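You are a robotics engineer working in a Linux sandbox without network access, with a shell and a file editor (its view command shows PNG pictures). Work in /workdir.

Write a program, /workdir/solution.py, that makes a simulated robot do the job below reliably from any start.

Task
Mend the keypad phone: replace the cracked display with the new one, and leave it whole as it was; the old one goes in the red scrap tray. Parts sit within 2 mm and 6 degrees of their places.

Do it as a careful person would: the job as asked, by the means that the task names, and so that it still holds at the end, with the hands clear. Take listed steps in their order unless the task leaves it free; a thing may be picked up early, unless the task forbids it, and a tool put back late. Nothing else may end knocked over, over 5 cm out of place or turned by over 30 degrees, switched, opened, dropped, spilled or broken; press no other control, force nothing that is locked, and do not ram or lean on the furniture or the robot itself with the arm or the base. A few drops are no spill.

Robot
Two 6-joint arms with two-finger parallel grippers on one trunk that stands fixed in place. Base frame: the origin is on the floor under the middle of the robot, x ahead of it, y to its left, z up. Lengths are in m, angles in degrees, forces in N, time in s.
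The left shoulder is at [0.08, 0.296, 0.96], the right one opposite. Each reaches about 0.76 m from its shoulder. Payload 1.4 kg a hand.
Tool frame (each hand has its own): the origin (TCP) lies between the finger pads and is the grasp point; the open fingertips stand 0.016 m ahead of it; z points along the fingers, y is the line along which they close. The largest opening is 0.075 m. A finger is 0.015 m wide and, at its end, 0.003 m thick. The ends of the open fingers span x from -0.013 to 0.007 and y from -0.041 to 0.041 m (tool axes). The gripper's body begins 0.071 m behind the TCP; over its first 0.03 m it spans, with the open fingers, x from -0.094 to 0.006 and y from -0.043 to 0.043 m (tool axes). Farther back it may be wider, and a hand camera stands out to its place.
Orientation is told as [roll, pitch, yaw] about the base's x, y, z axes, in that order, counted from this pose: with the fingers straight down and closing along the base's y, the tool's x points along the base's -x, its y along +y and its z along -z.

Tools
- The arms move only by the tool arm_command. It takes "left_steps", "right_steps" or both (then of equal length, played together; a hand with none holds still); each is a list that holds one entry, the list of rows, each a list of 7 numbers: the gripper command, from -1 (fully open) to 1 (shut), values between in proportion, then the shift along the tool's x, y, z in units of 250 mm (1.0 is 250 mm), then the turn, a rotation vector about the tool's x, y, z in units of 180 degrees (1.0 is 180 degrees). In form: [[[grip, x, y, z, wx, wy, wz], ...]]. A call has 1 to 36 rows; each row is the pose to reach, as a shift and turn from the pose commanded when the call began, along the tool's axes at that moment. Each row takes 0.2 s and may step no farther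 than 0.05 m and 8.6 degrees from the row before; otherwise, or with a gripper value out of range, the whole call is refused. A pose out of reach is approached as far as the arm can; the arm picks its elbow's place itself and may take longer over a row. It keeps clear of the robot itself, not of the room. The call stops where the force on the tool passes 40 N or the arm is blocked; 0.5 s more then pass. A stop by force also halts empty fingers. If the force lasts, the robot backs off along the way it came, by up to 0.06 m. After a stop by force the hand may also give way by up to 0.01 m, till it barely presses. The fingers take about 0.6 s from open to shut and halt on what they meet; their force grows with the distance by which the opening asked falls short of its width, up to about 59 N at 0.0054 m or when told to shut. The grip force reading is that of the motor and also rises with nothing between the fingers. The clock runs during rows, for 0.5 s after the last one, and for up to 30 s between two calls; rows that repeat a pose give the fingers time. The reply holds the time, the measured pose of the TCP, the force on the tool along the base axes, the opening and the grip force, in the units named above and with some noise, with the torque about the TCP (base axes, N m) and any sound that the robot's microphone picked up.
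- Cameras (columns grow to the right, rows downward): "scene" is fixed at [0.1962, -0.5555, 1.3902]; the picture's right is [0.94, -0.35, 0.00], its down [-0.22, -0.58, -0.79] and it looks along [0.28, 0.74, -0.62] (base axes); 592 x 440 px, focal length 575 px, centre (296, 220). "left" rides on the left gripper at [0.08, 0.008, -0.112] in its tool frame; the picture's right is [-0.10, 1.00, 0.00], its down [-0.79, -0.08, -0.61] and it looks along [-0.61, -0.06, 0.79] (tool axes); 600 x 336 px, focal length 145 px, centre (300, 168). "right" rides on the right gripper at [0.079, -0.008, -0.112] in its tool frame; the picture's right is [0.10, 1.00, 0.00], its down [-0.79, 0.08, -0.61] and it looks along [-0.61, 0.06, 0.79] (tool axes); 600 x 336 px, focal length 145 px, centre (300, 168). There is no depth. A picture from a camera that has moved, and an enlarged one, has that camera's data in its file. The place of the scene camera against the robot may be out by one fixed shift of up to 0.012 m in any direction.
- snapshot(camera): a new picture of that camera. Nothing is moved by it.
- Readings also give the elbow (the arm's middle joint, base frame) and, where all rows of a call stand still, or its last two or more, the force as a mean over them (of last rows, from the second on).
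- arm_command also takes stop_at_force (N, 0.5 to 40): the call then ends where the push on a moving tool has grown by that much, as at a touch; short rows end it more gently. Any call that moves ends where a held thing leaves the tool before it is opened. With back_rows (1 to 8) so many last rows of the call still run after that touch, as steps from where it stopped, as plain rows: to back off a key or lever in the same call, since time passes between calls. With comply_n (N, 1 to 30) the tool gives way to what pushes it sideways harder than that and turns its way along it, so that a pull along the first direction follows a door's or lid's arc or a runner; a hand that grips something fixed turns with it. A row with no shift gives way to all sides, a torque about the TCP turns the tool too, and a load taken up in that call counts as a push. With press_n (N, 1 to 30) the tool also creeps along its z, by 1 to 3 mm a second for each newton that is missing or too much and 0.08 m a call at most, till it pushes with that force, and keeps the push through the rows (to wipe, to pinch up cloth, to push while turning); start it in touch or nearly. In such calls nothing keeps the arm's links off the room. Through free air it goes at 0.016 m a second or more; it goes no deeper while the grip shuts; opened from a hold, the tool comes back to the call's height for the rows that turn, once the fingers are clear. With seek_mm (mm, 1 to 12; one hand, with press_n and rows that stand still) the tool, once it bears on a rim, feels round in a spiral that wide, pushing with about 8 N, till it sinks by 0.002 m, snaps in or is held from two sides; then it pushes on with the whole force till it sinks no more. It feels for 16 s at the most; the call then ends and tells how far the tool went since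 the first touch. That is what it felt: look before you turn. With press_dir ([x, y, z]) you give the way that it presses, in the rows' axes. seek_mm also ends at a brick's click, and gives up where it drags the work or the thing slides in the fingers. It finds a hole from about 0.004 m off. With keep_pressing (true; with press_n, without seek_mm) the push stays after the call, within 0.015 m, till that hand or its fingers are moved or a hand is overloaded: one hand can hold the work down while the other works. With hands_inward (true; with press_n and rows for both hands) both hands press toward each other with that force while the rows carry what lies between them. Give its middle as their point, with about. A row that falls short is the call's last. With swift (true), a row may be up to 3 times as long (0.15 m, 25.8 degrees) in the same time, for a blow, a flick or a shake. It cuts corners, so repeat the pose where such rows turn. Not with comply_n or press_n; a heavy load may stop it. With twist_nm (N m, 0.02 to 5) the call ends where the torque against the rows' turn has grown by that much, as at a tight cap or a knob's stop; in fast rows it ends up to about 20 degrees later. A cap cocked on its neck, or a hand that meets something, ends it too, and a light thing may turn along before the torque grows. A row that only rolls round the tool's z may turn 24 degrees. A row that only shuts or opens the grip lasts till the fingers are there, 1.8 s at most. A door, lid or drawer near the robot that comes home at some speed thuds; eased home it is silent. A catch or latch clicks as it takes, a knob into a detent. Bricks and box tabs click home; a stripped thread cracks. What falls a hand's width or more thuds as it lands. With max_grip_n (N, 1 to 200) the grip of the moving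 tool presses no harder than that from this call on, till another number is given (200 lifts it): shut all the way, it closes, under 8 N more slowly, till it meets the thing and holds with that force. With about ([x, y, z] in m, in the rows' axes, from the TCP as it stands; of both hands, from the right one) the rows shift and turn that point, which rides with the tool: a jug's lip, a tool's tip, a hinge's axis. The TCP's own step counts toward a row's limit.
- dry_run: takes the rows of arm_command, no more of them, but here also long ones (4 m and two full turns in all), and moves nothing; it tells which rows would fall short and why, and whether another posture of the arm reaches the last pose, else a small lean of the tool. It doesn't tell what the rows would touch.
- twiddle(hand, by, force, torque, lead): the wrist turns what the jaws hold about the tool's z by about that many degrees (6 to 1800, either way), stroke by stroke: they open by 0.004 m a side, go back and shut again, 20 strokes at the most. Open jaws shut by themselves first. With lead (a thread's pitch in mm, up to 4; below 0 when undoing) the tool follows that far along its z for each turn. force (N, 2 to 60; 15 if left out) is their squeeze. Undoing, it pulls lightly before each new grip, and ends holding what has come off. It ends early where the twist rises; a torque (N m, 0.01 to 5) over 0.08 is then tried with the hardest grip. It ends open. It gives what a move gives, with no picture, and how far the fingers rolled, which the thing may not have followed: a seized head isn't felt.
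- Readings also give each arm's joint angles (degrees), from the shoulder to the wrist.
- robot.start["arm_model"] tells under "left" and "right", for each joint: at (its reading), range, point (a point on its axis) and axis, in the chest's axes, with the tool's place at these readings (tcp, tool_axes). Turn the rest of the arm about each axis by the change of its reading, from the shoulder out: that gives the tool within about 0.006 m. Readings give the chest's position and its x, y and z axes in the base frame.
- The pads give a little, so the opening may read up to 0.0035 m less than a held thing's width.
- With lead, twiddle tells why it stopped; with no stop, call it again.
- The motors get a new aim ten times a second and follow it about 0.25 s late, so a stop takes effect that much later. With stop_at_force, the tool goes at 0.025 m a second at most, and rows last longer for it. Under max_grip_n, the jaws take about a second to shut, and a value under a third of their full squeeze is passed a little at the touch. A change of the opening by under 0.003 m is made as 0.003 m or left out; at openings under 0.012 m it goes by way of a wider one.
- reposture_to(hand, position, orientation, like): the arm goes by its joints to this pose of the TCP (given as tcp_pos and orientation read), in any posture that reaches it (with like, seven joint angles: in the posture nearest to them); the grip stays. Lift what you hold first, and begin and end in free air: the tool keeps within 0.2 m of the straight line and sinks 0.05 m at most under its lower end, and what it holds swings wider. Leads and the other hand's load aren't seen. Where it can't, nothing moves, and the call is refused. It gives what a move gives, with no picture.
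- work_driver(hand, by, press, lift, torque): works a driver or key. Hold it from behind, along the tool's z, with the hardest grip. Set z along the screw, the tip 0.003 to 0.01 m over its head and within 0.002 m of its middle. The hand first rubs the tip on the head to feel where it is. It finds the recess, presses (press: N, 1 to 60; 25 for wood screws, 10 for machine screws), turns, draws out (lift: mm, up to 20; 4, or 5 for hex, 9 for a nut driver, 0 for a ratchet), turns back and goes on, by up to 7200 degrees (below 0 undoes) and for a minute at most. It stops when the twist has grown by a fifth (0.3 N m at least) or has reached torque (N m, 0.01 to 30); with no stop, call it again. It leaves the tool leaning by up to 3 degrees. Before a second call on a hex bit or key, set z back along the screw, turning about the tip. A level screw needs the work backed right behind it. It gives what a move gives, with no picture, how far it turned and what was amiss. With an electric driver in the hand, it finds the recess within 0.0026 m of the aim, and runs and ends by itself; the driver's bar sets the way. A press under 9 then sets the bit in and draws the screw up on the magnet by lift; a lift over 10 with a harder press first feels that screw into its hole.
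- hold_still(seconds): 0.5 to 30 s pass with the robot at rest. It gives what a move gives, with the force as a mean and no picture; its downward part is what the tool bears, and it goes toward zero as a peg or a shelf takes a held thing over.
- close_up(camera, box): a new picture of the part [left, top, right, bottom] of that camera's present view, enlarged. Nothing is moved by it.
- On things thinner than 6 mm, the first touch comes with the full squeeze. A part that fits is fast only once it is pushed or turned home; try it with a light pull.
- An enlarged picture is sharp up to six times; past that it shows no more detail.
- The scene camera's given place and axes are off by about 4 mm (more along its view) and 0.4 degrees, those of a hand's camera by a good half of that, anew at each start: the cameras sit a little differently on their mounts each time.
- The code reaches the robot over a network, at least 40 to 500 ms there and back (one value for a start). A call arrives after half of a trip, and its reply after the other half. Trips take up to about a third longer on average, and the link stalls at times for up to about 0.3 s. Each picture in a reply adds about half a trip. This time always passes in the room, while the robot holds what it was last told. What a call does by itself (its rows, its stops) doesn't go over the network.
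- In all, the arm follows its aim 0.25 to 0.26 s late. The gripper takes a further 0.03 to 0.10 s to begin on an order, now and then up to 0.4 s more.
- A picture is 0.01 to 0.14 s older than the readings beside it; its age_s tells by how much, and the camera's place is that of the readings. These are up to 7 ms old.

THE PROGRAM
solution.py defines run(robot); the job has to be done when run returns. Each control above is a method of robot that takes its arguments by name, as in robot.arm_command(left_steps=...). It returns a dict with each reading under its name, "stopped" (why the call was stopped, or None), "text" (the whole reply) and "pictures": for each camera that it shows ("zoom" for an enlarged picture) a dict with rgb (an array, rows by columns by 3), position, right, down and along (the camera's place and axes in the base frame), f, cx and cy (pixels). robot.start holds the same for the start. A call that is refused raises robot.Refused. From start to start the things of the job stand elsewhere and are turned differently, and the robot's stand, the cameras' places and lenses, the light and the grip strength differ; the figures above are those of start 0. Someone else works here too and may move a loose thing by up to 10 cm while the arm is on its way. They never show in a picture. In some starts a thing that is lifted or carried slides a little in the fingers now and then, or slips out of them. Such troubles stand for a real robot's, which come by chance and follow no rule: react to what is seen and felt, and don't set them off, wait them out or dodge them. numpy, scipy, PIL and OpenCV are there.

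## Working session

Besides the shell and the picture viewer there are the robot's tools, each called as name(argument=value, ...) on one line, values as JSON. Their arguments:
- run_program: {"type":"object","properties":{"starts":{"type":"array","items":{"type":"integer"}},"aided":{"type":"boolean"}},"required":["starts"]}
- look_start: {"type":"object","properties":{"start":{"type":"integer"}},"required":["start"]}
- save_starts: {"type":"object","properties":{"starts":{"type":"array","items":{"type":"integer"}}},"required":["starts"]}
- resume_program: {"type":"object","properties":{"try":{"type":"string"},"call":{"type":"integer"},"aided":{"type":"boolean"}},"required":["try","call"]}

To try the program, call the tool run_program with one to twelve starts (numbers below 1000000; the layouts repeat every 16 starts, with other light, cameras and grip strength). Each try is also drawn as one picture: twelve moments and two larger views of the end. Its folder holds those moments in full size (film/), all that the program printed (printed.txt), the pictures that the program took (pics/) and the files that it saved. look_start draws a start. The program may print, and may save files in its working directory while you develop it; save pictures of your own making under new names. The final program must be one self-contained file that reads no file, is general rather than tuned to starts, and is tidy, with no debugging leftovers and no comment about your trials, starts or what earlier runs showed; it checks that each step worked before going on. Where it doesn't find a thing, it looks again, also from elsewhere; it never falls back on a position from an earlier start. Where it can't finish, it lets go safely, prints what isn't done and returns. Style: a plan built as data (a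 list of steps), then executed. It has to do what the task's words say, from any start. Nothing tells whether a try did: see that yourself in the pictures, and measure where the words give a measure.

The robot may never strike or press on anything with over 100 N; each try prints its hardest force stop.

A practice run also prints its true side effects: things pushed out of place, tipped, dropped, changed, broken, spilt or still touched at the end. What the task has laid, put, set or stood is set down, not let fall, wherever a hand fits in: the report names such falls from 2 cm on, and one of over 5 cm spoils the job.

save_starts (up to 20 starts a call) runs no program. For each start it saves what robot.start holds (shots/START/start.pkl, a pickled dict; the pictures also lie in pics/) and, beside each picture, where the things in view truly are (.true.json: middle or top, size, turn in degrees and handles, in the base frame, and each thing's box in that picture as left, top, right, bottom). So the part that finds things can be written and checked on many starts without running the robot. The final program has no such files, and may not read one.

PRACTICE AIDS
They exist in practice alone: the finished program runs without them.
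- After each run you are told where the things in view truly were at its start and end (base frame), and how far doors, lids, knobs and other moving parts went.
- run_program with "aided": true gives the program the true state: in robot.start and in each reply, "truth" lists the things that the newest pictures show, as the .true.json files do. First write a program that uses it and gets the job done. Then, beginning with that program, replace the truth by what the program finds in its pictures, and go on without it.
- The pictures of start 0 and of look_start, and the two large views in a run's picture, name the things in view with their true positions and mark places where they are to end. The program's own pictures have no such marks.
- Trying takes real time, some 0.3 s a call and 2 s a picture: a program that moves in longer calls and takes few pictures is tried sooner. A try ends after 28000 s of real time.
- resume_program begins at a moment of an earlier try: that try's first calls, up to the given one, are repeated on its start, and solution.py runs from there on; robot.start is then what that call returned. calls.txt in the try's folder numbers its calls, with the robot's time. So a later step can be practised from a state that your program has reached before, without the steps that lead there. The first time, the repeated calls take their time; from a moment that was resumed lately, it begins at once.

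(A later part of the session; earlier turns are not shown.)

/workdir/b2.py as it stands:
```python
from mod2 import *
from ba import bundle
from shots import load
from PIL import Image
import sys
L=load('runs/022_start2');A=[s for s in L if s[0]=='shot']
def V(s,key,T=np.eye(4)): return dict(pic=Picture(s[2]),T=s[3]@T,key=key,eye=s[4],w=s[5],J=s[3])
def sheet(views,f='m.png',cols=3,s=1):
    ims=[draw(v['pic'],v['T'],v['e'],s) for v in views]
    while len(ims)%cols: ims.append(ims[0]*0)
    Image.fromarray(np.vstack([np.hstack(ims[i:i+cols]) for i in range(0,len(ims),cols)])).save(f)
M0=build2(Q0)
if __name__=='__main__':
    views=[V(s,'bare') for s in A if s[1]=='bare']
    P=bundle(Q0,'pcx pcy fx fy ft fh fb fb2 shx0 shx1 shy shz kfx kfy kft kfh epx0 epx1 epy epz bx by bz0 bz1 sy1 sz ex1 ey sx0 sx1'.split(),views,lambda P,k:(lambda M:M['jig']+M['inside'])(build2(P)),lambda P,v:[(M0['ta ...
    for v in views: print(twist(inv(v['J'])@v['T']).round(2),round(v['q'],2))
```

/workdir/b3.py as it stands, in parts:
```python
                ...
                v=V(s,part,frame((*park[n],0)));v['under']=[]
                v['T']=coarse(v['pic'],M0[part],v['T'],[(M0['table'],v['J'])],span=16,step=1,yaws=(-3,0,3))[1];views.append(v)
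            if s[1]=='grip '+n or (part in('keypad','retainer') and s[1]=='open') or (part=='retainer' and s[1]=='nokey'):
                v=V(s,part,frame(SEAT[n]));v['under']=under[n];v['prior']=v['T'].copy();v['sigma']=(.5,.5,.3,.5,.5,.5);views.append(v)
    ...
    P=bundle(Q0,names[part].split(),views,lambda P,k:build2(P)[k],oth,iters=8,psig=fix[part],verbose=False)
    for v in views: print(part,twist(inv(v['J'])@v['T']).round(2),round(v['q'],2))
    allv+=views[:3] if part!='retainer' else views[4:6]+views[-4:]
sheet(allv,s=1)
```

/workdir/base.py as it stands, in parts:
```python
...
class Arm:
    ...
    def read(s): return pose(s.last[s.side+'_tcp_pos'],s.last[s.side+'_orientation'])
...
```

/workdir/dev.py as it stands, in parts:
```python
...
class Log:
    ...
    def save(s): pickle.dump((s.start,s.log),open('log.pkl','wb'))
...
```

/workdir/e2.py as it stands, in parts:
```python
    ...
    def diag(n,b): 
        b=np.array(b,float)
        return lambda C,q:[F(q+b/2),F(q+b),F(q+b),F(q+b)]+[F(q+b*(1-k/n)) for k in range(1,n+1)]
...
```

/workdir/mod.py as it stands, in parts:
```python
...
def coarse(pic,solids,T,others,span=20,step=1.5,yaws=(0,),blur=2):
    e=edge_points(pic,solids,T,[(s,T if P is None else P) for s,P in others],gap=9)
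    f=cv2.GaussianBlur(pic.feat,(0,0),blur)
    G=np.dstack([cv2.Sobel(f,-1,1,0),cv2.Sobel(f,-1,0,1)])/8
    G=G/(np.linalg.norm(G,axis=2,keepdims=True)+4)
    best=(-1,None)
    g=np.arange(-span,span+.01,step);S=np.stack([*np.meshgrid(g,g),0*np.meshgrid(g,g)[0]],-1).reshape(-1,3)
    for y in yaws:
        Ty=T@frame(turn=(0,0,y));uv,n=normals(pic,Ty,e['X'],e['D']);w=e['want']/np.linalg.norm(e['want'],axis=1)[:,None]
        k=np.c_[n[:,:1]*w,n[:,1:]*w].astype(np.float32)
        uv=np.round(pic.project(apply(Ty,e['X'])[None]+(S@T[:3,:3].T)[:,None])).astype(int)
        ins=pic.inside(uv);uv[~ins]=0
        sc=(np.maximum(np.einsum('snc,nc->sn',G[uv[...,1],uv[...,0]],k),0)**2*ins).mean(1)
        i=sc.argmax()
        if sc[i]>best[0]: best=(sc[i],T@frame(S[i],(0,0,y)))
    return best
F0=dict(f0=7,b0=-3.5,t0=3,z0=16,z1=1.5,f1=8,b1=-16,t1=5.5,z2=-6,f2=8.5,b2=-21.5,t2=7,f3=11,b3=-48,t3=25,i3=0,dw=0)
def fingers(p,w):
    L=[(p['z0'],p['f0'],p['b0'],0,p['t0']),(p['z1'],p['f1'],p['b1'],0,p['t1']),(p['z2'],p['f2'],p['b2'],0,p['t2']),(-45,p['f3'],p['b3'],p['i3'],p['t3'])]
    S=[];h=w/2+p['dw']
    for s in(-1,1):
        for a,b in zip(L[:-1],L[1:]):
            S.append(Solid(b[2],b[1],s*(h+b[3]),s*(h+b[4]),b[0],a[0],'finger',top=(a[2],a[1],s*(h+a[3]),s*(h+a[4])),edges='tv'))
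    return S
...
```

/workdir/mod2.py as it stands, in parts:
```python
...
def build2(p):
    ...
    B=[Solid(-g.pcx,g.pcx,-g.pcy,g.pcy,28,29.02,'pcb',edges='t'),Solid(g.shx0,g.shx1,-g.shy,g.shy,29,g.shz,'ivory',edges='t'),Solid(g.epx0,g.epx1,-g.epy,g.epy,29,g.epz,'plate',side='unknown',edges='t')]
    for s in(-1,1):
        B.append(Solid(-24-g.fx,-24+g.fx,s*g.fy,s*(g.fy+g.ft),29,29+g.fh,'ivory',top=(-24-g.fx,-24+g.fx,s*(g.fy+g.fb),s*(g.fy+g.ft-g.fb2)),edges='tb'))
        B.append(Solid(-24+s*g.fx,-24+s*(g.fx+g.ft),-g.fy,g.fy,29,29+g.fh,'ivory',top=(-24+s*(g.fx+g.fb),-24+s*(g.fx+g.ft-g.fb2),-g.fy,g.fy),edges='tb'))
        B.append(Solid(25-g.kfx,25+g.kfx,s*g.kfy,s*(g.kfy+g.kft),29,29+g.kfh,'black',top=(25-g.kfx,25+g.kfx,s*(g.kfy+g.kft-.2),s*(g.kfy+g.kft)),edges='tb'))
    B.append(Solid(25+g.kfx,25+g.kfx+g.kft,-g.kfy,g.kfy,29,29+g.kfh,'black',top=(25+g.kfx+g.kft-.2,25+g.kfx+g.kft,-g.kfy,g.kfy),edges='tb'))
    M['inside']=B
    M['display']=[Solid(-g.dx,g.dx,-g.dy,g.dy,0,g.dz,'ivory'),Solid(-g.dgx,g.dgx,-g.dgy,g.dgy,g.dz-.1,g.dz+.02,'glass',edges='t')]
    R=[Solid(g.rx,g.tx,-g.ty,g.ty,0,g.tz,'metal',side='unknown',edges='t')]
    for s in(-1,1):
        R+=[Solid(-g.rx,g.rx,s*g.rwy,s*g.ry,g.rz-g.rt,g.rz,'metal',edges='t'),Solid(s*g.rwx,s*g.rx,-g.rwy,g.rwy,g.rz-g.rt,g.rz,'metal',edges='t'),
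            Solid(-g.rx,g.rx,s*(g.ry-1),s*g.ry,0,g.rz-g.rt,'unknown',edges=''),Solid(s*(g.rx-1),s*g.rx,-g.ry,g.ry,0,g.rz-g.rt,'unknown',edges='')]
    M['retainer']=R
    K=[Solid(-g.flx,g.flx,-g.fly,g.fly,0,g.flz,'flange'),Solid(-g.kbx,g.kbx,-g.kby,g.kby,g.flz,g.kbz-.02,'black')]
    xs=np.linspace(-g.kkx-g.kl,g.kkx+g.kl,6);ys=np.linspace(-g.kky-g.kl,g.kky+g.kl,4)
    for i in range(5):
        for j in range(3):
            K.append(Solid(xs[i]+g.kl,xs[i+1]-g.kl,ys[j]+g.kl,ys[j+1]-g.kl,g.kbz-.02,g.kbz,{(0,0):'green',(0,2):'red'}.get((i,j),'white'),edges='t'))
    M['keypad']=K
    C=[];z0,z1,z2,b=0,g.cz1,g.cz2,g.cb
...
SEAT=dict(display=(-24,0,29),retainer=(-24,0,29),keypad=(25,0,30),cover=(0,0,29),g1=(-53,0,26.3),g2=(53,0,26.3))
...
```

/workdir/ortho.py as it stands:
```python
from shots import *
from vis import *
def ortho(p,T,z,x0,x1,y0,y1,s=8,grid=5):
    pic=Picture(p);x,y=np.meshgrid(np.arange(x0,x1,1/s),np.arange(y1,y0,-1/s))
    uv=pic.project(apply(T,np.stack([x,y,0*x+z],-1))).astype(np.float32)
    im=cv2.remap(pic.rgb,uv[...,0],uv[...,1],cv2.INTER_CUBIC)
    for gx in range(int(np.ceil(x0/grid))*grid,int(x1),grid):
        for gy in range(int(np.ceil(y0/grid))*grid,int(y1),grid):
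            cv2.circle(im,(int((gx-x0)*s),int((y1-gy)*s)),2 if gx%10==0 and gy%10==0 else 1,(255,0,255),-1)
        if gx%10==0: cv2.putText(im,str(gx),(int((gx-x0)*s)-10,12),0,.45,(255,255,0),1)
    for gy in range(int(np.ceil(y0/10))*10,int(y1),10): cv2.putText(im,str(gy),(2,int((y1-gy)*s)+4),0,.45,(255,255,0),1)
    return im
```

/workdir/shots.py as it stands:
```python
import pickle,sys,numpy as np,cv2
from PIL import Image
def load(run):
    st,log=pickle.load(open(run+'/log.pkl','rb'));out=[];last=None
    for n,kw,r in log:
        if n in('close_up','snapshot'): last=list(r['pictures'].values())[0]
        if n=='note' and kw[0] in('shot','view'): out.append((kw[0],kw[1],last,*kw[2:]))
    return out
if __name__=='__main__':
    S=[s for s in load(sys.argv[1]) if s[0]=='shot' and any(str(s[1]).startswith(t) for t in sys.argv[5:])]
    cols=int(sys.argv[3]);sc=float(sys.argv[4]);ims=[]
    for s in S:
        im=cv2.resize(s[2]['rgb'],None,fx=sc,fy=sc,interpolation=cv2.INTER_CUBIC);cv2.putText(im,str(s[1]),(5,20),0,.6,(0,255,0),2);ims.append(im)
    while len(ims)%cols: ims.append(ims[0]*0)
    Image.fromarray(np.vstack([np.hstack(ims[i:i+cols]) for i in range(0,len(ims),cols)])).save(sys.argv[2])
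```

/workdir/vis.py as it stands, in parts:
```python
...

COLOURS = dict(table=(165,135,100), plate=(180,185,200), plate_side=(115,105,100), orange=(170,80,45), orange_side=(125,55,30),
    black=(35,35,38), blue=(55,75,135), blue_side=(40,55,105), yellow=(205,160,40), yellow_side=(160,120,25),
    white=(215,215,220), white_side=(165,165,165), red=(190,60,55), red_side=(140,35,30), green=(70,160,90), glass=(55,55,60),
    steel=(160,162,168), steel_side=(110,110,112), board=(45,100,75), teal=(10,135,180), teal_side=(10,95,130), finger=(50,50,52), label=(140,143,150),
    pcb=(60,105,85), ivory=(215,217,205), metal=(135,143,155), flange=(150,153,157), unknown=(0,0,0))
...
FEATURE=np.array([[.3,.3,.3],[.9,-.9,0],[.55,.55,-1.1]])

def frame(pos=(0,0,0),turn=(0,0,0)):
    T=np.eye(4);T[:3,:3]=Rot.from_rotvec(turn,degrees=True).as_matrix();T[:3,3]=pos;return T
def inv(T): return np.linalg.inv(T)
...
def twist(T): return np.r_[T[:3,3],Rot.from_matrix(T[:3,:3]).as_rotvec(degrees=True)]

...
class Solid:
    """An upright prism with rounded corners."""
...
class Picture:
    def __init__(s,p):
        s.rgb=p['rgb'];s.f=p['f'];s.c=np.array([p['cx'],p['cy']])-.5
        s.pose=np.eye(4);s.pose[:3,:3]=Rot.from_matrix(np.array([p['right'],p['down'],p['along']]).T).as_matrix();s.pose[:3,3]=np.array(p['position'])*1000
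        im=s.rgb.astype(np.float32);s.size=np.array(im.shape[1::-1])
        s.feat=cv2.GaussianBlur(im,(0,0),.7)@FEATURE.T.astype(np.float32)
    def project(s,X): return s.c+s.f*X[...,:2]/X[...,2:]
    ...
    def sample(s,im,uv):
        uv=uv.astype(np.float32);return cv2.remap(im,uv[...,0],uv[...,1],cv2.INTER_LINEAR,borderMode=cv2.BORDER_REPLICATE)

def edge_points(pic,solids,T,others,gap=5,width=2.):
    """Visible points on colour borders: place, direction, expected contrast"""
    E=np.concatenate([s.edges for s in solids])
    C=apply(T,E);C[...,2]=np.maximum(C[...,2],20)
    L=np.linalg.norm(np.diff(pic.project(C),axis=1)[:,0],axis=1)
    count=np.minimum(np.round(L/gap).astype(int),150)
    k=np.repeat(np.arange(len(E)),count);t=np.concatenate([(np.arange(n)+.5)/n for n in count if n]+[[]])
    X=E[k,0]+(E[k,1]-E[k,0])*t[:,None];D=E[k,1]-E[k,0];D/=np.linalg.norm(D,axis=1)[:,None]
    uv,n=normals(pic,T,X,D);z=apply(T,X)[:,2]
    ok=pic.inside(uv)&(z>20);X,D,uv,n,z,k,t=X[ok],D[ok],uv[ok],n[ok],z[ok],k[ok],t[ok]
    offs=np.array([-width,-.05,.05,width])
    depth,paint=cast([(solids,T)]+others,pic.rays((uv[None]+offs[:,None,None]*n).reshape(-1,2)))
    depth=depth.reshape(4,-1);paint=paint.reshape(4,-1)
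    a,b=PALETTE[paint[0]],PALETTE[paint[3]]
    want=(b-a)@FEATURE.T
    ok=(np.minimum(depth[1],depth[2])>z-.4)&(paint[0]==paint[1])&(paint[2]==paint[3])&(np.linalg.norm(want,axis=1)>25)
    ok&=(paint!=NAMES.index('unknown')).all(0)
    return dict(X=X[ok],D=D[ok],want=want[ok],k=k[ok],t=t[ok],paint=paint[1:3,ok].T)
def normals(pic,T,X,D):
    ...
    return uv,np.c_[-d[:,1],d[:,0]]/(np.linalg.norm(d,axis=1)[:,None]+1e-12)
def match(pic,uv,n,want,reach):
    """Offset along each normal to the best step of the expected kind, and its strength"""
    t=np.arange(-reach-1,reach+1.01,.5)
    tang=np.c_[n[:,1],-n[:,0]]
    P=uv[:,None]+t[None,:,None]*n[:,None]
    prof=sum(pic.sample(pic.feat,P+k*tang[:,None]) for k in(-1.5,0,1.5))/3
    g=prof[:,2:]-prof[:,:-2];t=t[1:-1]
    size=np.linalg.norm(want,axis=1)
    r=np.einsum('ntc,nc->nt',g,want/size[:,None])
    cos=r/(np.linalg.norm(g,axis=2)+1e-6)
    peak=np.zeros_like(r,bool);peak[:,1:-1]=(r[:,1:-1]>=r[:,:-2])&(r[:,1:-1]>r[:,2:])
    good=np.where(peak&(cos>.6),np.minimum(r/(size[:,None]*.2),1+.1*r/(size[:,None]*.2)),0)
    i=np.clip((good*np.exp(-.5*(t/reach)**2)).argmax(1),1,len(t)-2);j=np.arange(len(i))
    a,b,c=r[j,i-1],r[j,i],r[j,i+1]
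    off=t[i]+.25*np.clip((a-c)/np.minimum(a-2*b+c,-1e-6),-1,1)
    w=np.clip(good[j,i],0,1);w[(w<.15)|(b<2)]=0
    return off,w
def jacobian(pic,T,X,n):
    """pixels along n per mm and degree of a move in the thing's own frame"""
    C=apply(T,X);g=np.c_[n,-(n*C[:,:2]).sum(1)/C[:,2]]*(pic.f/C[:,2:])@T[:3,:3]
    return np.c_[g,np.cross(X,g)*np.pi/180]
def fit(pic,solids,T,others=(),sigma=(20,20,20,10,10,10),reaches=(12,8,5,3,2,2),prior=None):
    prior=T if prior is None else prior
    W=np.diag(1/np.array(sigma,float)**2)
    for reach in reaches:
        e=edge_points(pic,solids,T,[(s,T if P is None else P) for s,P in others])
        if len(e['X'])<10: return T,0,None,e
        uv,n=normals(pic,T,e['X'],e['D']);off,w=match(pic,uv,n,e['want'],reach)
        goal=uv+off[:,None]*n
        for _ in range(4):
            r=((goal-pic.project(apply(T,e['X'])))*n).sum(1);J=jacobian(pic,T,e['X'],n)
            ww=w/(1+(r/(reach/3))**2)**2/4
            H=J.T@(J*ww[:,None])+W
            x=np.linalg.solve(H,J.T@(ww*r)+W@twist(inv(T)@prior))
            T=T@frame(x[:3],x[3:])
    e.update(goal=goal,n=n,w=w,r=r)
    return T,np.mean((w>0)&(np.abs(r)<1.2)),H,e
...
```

View /workdir/m.png

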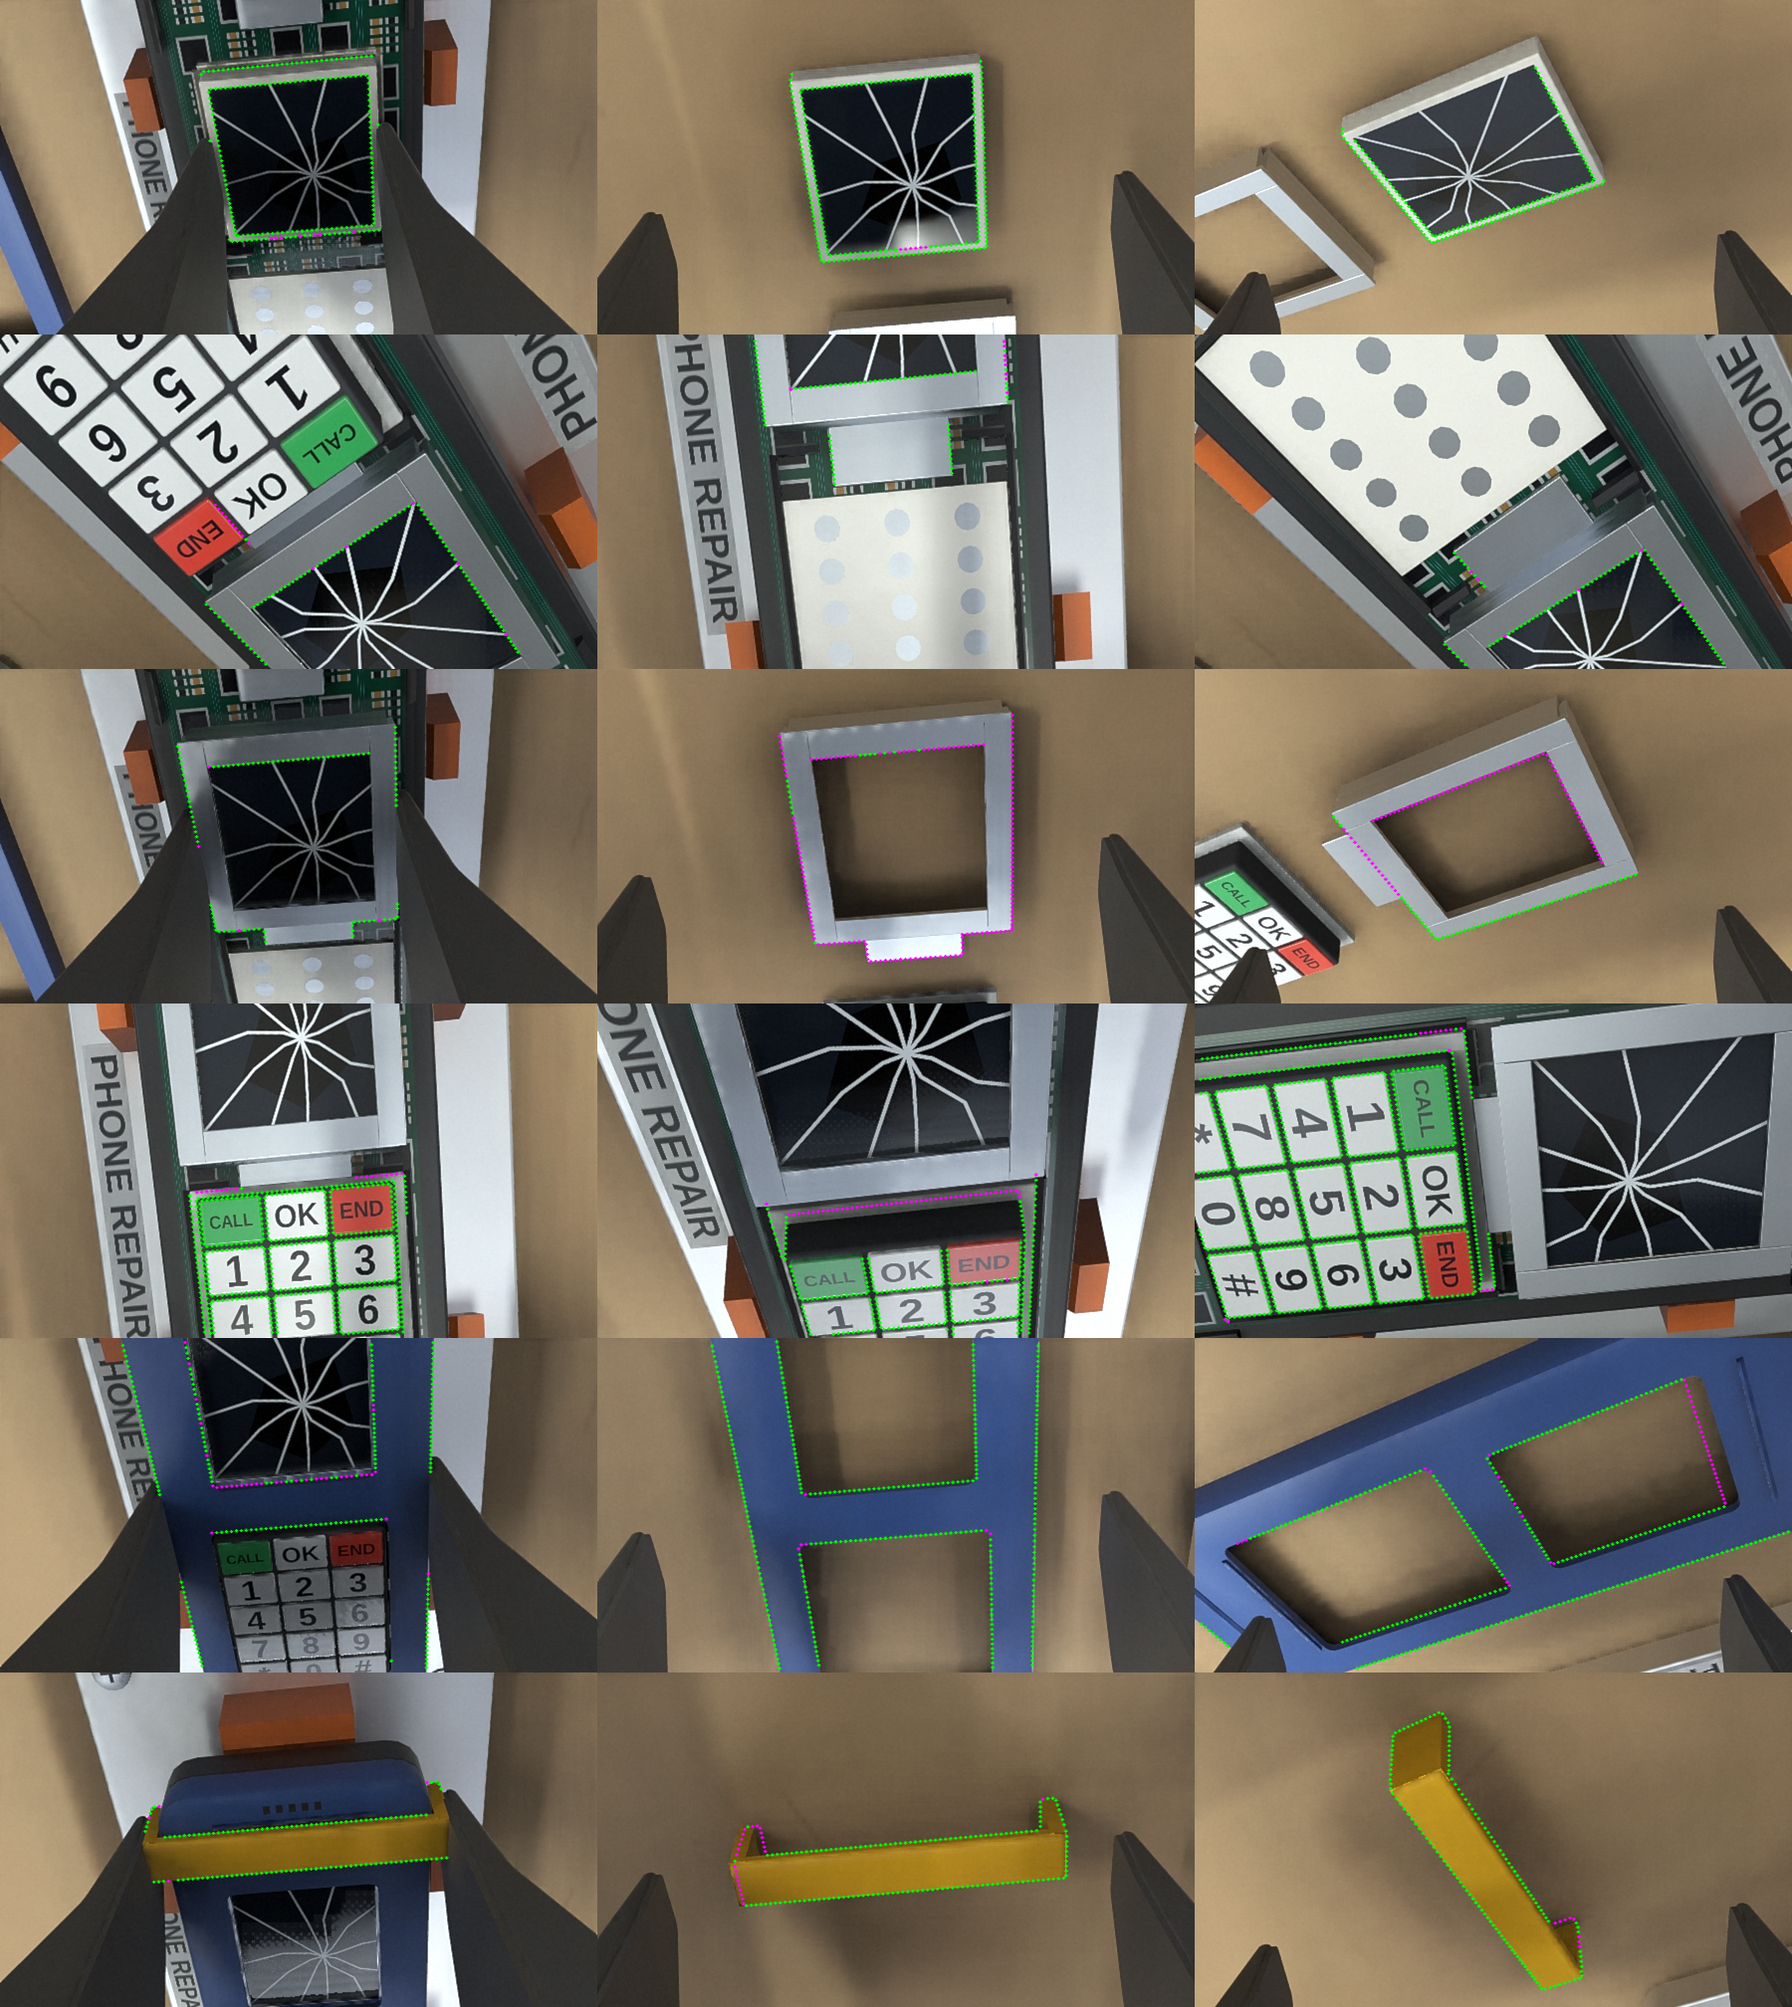

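```bash
cd /workdir && cp vis.py vis_old.py && python3 - <<'E'
s=open('vis.py').read()
a=s.index("COLOURS =");b=s.index("def frame(")
s=s[:a]+'''COLOURS = dict(  # red, green, blue, and how much the brightness varies
    table=(150,120,85,.3), plate=(180,185,195,.25), plate_side=(115,105,100,.4), orange=(170,80,45,.25), orange_side=(105,42,18,.3),
    black=(42,43,45,.3), blue=(48,68,125,.35), yellow=(175,130,20,.35),
    white=(200,202,205,.25), red=(180,55,48,.3), red_side=(135,33,28,.3), green=(60,145,80,.3), glass=(30,34,42,.5),
    teal=(10,135,180,.3), finger=(52,51,50,.3), pcb=(50,90,72,.4), ivory=(200,202,190,.25),
    metal=(135,143,155,.45), metal_side=(100,92,78,.5), flange=(150,153,157,.35), unknown=(0,0,0,9))
NAMES=list(COLOURS)
PALETTE=np.array([COLOURS[n][:3] for n in NAMES],float)
def shade(rgb):
    """log brightness, and two log colour ratios that shadows leave alone"""
    r,g,b=np.moveaxis(np.log(np.asarray(rgb,np.float32)+20),-1,0)
    return np.stack([(r+g+b)/3,r-g,b-g],-1)
SHADES=shade(PALETTE)
SPREADS=np.array([np.diag([COLOURS[n][3],.035,.035])**2+np.outer(v*[0,.25,.25],v*[0,.25,.25]) for n,v in zip(NAMES,SHADES)])

'''+s[b:]
s=s.replace("s.feat=cv2.GaussianBlur(im,(0,0),.7)@FEATURE.T.astype(np.float32)","s.smooth=cv2.GaussianBlur(im,(0,0),.7)")
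s=s.replace('''    a,b=PALETTE[paint[0]],PALETTE[paint[3]]
    want=(b-a)@FEATURE.T
''','''    want=SHADES[paint[3]]-SHADES[paint[0]];metric=np.linalg.inv(SPREADS[paint[0]]+SPREADS[paint[3]])
''')
s=s.replace("(np.linalg.norm(want,axis=1)>25)","(np.einsum('ni,nij,nj->n',want,metric,want)>2)")
s=s.replace("want=want[ok],","want=want[ok],metric=metric[ok],")
a=s.index("def match(");b=s.index("def jacobian(")
s=s[:a]+'''def match(pic,uv,n,e,reach):
    """Offset along each normal to the best step of the expected kind, and its strength"""
    t=np.arange(-reach-2,reach+2.01,.5)
    tang=np.c_[n[:,1],-n[:,0]]
    P=uv[:,None]+t[None,:,None]*n[:,None]
    prof=sum(pic.sample(pic.smooth,P+k*tang[:,None]) for k in(-1.5,0,1.5))/3
    slope=np.linalg.norm(prof[:,5:-3]-prof[:,3:-5],axis=2);t=t[4:-4]
    f=shade(prof);step=f[:,8:]-f[:,:-8]
    w=np.einsum('nij,nj->ni',e['metric'],e['want']);size=(w*e['want']).sum(1)[:,None]
    share=np.einsum('ntc,nc->nt',step,w)/size
    whole=np.einsum('nti,nij,ntj->nt',step,e['metric'],step)
    cos=share*np.sqrt(size/(whole+1e-6))
    peak=np.zeros_like(slope,bool);peak[:,1:-1]=(slope[:,1:-1]>=slope[:,:-2])&(slope[:,1:-1]>slope[:,2:])
    good=peak*np.clip(share/.4,0,1+.1*np.minimum(share,1))*np.clip((cos-.3)/.4,0,1)*np.clip(slope/5,0,1)
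    good=np.maximum(good,0)
    i=np.clip((good*np.exp(-.5*(t/reach)**2)).argmax(1),1,len(t)-2);j=np.arange(len(i))
    a,b,c=slope[j,i-1],slope[j,i],slope[j,i+1]
    off=t[i]+.25*np.clip((a-c)/np.minimum(a-2*b+c,-1e-6),-1,1)
    w=np.clip(good[j,i],0,1);w[w<.2]=0
    return off,w
'''+s[b:]
s=s.replace("match(pic,uv,n,e['want'],reach)","match(pic,uv,n,e,reach)")
open('vis.py','w').write(s)
m=open('mod.py').read()
a=m.index("    f=cv2.GaussianBlur(pic.feat");b=m.index("    best=(-1,None)")
m=m[:a]+'''    f=cv2.GaussianBlur(shade(pic.smooth),(0,0),blur)*np.float32([1,6,6])
    G=np.dstack([cv2.Sobel(f,-1,1,0),cv2.Sobel(f,-1,0,1)])/8
    G=G/(np.linalg.norm(G,axis=2,keepdims=True)+.04)
    w=np.einsum('nij,nj->ni',e['metric'],e['want'])/[1,6,6];w/=np.linalg.norm(w,axis=1)[:,None]
'''+m[b:]
m=m.replace(";w=e['want']/np.linalg.norm(e['want'],axis=1)[:,None]\n","\n")
open('mod.py','w').write(m)
m=open('mod2.py').read()
m=m.replace("Solid(-g.rx,g.rx,s*g.rwy,s*g.ry,g.rz-g.rt,g.rz,'metal',edges='t'),Solid(s*g.rwx,s*g.rx,-g.rwy,g.rwy,g.rz-g.rt,g.rz,'metal',edges='t')","Solid(-g.rx,g.rx,s*g.rwy,s*g.ry,g.rz-g.rt,g.rz,'metal',edges='t'),Solid(s*g.rwx,s*g.rx,-g.rwy,g.rwy,g.rz-g.rt,g.rz,'metal',edges='t')")
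m=m.replace("0,g.rz-g.rt,'unknown',edges=''","0,g.rz-g.rt,'metal_side',edges=''").replace("0,g.tz,'metal',side='unknown',edges='t'","0,g.tz,'metal',edges='t'")
m+="Q0.update(w0=-42.5,wy=15.5,w1=-6.5,rwx=16.8,rwy=15,rx=21.9,ry=19.45,rz=6.4,tz=1.3,kbx=21,kby=17,kky=16.3,kl=.45,flz=1.2,dgx=17.55,dgy=15.05,cz1=6.8,cz2=8.3)\n"
open('mod2.py','w').write(m)
b=open('b3.py').read()
b=b.replace("yaws=(-3,0,3))[1];views.append(v)","yaws=(-3,0,3))[1]\n                v['T']=fit(v['pic'],M0[part],v['T'],[(M0['table'],v['J'])],sigma=(5,5,3,1,1,3))[0];views.append(v)")
b=b.replace("for v in views: print(part,twist(inv(v['J'])@v['T']).round(2),round(v['q'],2))","print([round(float(v['q']),2) for v in views])")
b=b.replace("views[4:6]+views[-4:]","views[4:8]+views[-5:]").replace("views[:3] if","views[:3*(part in('cover','guard'))] if")
open('b3.py','w').write(b)
E
python3 b2.py | tail -17 | head -2; python3 b3.py
```

```text
2 [0.827 0.28 ]
pcx=60.32(0.04), pcy=22.23(0.02), fx=19.37(0.04), fy=16.88(0.02), ft=1.21(0.03), fh=1.49(0.07), fb=0.28(0.05), fb2=-0.13(0.04), shx0=9.19(0.05), shx1=48.21(0.05), shy=19.13(0.03), shz=30.67(0.06), kfx=23.14(0.13), kfy=18.98(0.12), kft=1.52(0.12), kfh=3.27(0.07), epx0=-58.71(0.07), epx1=-51.76(0.07), epy=7.39(0.10), epz=32.57(0.16), bx=65.15(0.04), by=26.03(0.02), bz0=20.59(0.18), bz1=28.98(0.02), sy1=33.55(0.03), sz=23.88(0.07), ex1=72.59(0.05), ey=13.06(0.05), sx0=28.02(0.06), sx1=40.07(0.06)
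dx=19.00(0.02), dy=16.50(0.10), dz=5.49(0.60), dgx=17.54(0.08), dgy=14.98(0.08)
[0.95, 0.95, 1.0]
rx=22.08(0.09), ry=19.50(0.03), rz=7.40(0.18), rwx=16.87(0.08), rwy=14.92(0.04), tx=31.13(0.11), ty=9.93(0.07), tz=2.28(0.23)
[0.5, 0.5, 0.42, 0.64, 0.33, 0.44, 0.54, 0.54, 0.55, 0.35, 0.49, 1.0, 0.94]
flx=22.79(0.13), fly=19.05(0.04), flz=2.70(0.20), kbx=20.95(0.04), kby=16.90(0.03), kbz=9.90(0.19), kkx=20.39(0.02), kky=16.27(0.03), kl=0.44(0.01)
[0.85, 0.98, 0.97, 0.84, 0.87, 0.64, 0.89, 0.79]
cx=65.29(0.78), cy=26.03(0.03), cz1=6.66(0.20), cz2=8.46(0.26), cb=1.05(0.22), w0=-43.27(0.61), w1=-6.79(0.45), wy=15.50(0.04), v0=2.54(0.47), v1=47.96(0.90), vy=17.75(0.06)
[0.95, 0.98, 0.85]
gw=4.29(0.10), gy=28.95(0.03), gyi=26.35(0.18), gh=13.95(0.22), gb=2.30(0.34), glw=4.55(0.07)
[0.98, 0.9, 0.95, 0.98, 0.91, 0.94]
```

```bash
cd /workdir && cat > b4.py <<'E'
from b2 import *
from ortho import ortho
import pickle
views=[];ims=[]
for i,s in enumerate(L):
    if s[0]=='shot' and s[1] in('open','nokey'):
        parts=['display','retainer']+['keypad']*(s[1]=='open')
        w=L[i-1];pic=Picture(w[2]);oth=[(M0['table'],None),(fingers(F0,s[5]),inv(s[4]))]+[(M0[u],s[3]@frame(SEAT[u])) for u in parts]
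        T,q,H,e=fit(pic,M0['jig']+M0['inside'],s[3],oth,reaches=(5,3,2,2))
        print(s[1],round(q,2),twist(inv(s[3])@T).round(2),np.sqrt(np.diag(np.linalg.inv(H))).round(2))
        ims.append(ortho(s[2],T,35,-30,12,-24,24,8))
Image.fromarray(np.vstack([np.hstack(ims[:5]),np.hstack(ims[5:])])).save('m.png')
E
python3 b4.py
```

```text
open 0.81 [ 0.01 -0.01 -0.08 -0.09 -0.33 -0.04] [0.14 0.09 0.26 0.25 0.36 0.08]
open 0.86 [ 0.26 -0.01 -0.14  0.17 -0.12  0.12] [0.15 0.05 0.14 0.15 0.2  0.07]
open 0.87 [-0.01  0.01 -0.04  0.26 -0.05  0.  ] [0.07 0.05 0.1  0.15 0.13 0.05]
open 0.84 [-0.02  0.01  0.02  0.04  0.02  0.09] [0.08 0.14 0.09 0.23 0.11 0.08]
open 0.86 [-0.01 -0.01 -0.35 -0.36 -0.11 -0.05] [0.06 0.07 0.17 0.15 0.13 0.06]
nokey 0.79 [-0.02 -0.   -0.05 -0.23 -0.11 -0.02] [0.16 0.08 0.26 0.23 0.34 0.08]
nokey 0.84 [ 0.17 -0.04 -0.12  0.25 -0.19  0.06] [0.13 0.04 0.13 0.14 0.18 0.07]
nokey 0.9 [-0.02 -0.01  0.02  0.14 -0.03 -0.03] [0.06 0.05 0.1  0.14 0.12 0.05]
nokey 0.82 [-0.59  1.38  0.26  0.65 -0.36  0.92] [0.07 0.12 0.08 0.19 0.1  0.08]
nokey 0.85 [-0.07  0.05 -0.37  0.01 -0.07  0.02] [0.07 0.07 0.21 0.17 0.16 0.06]
```

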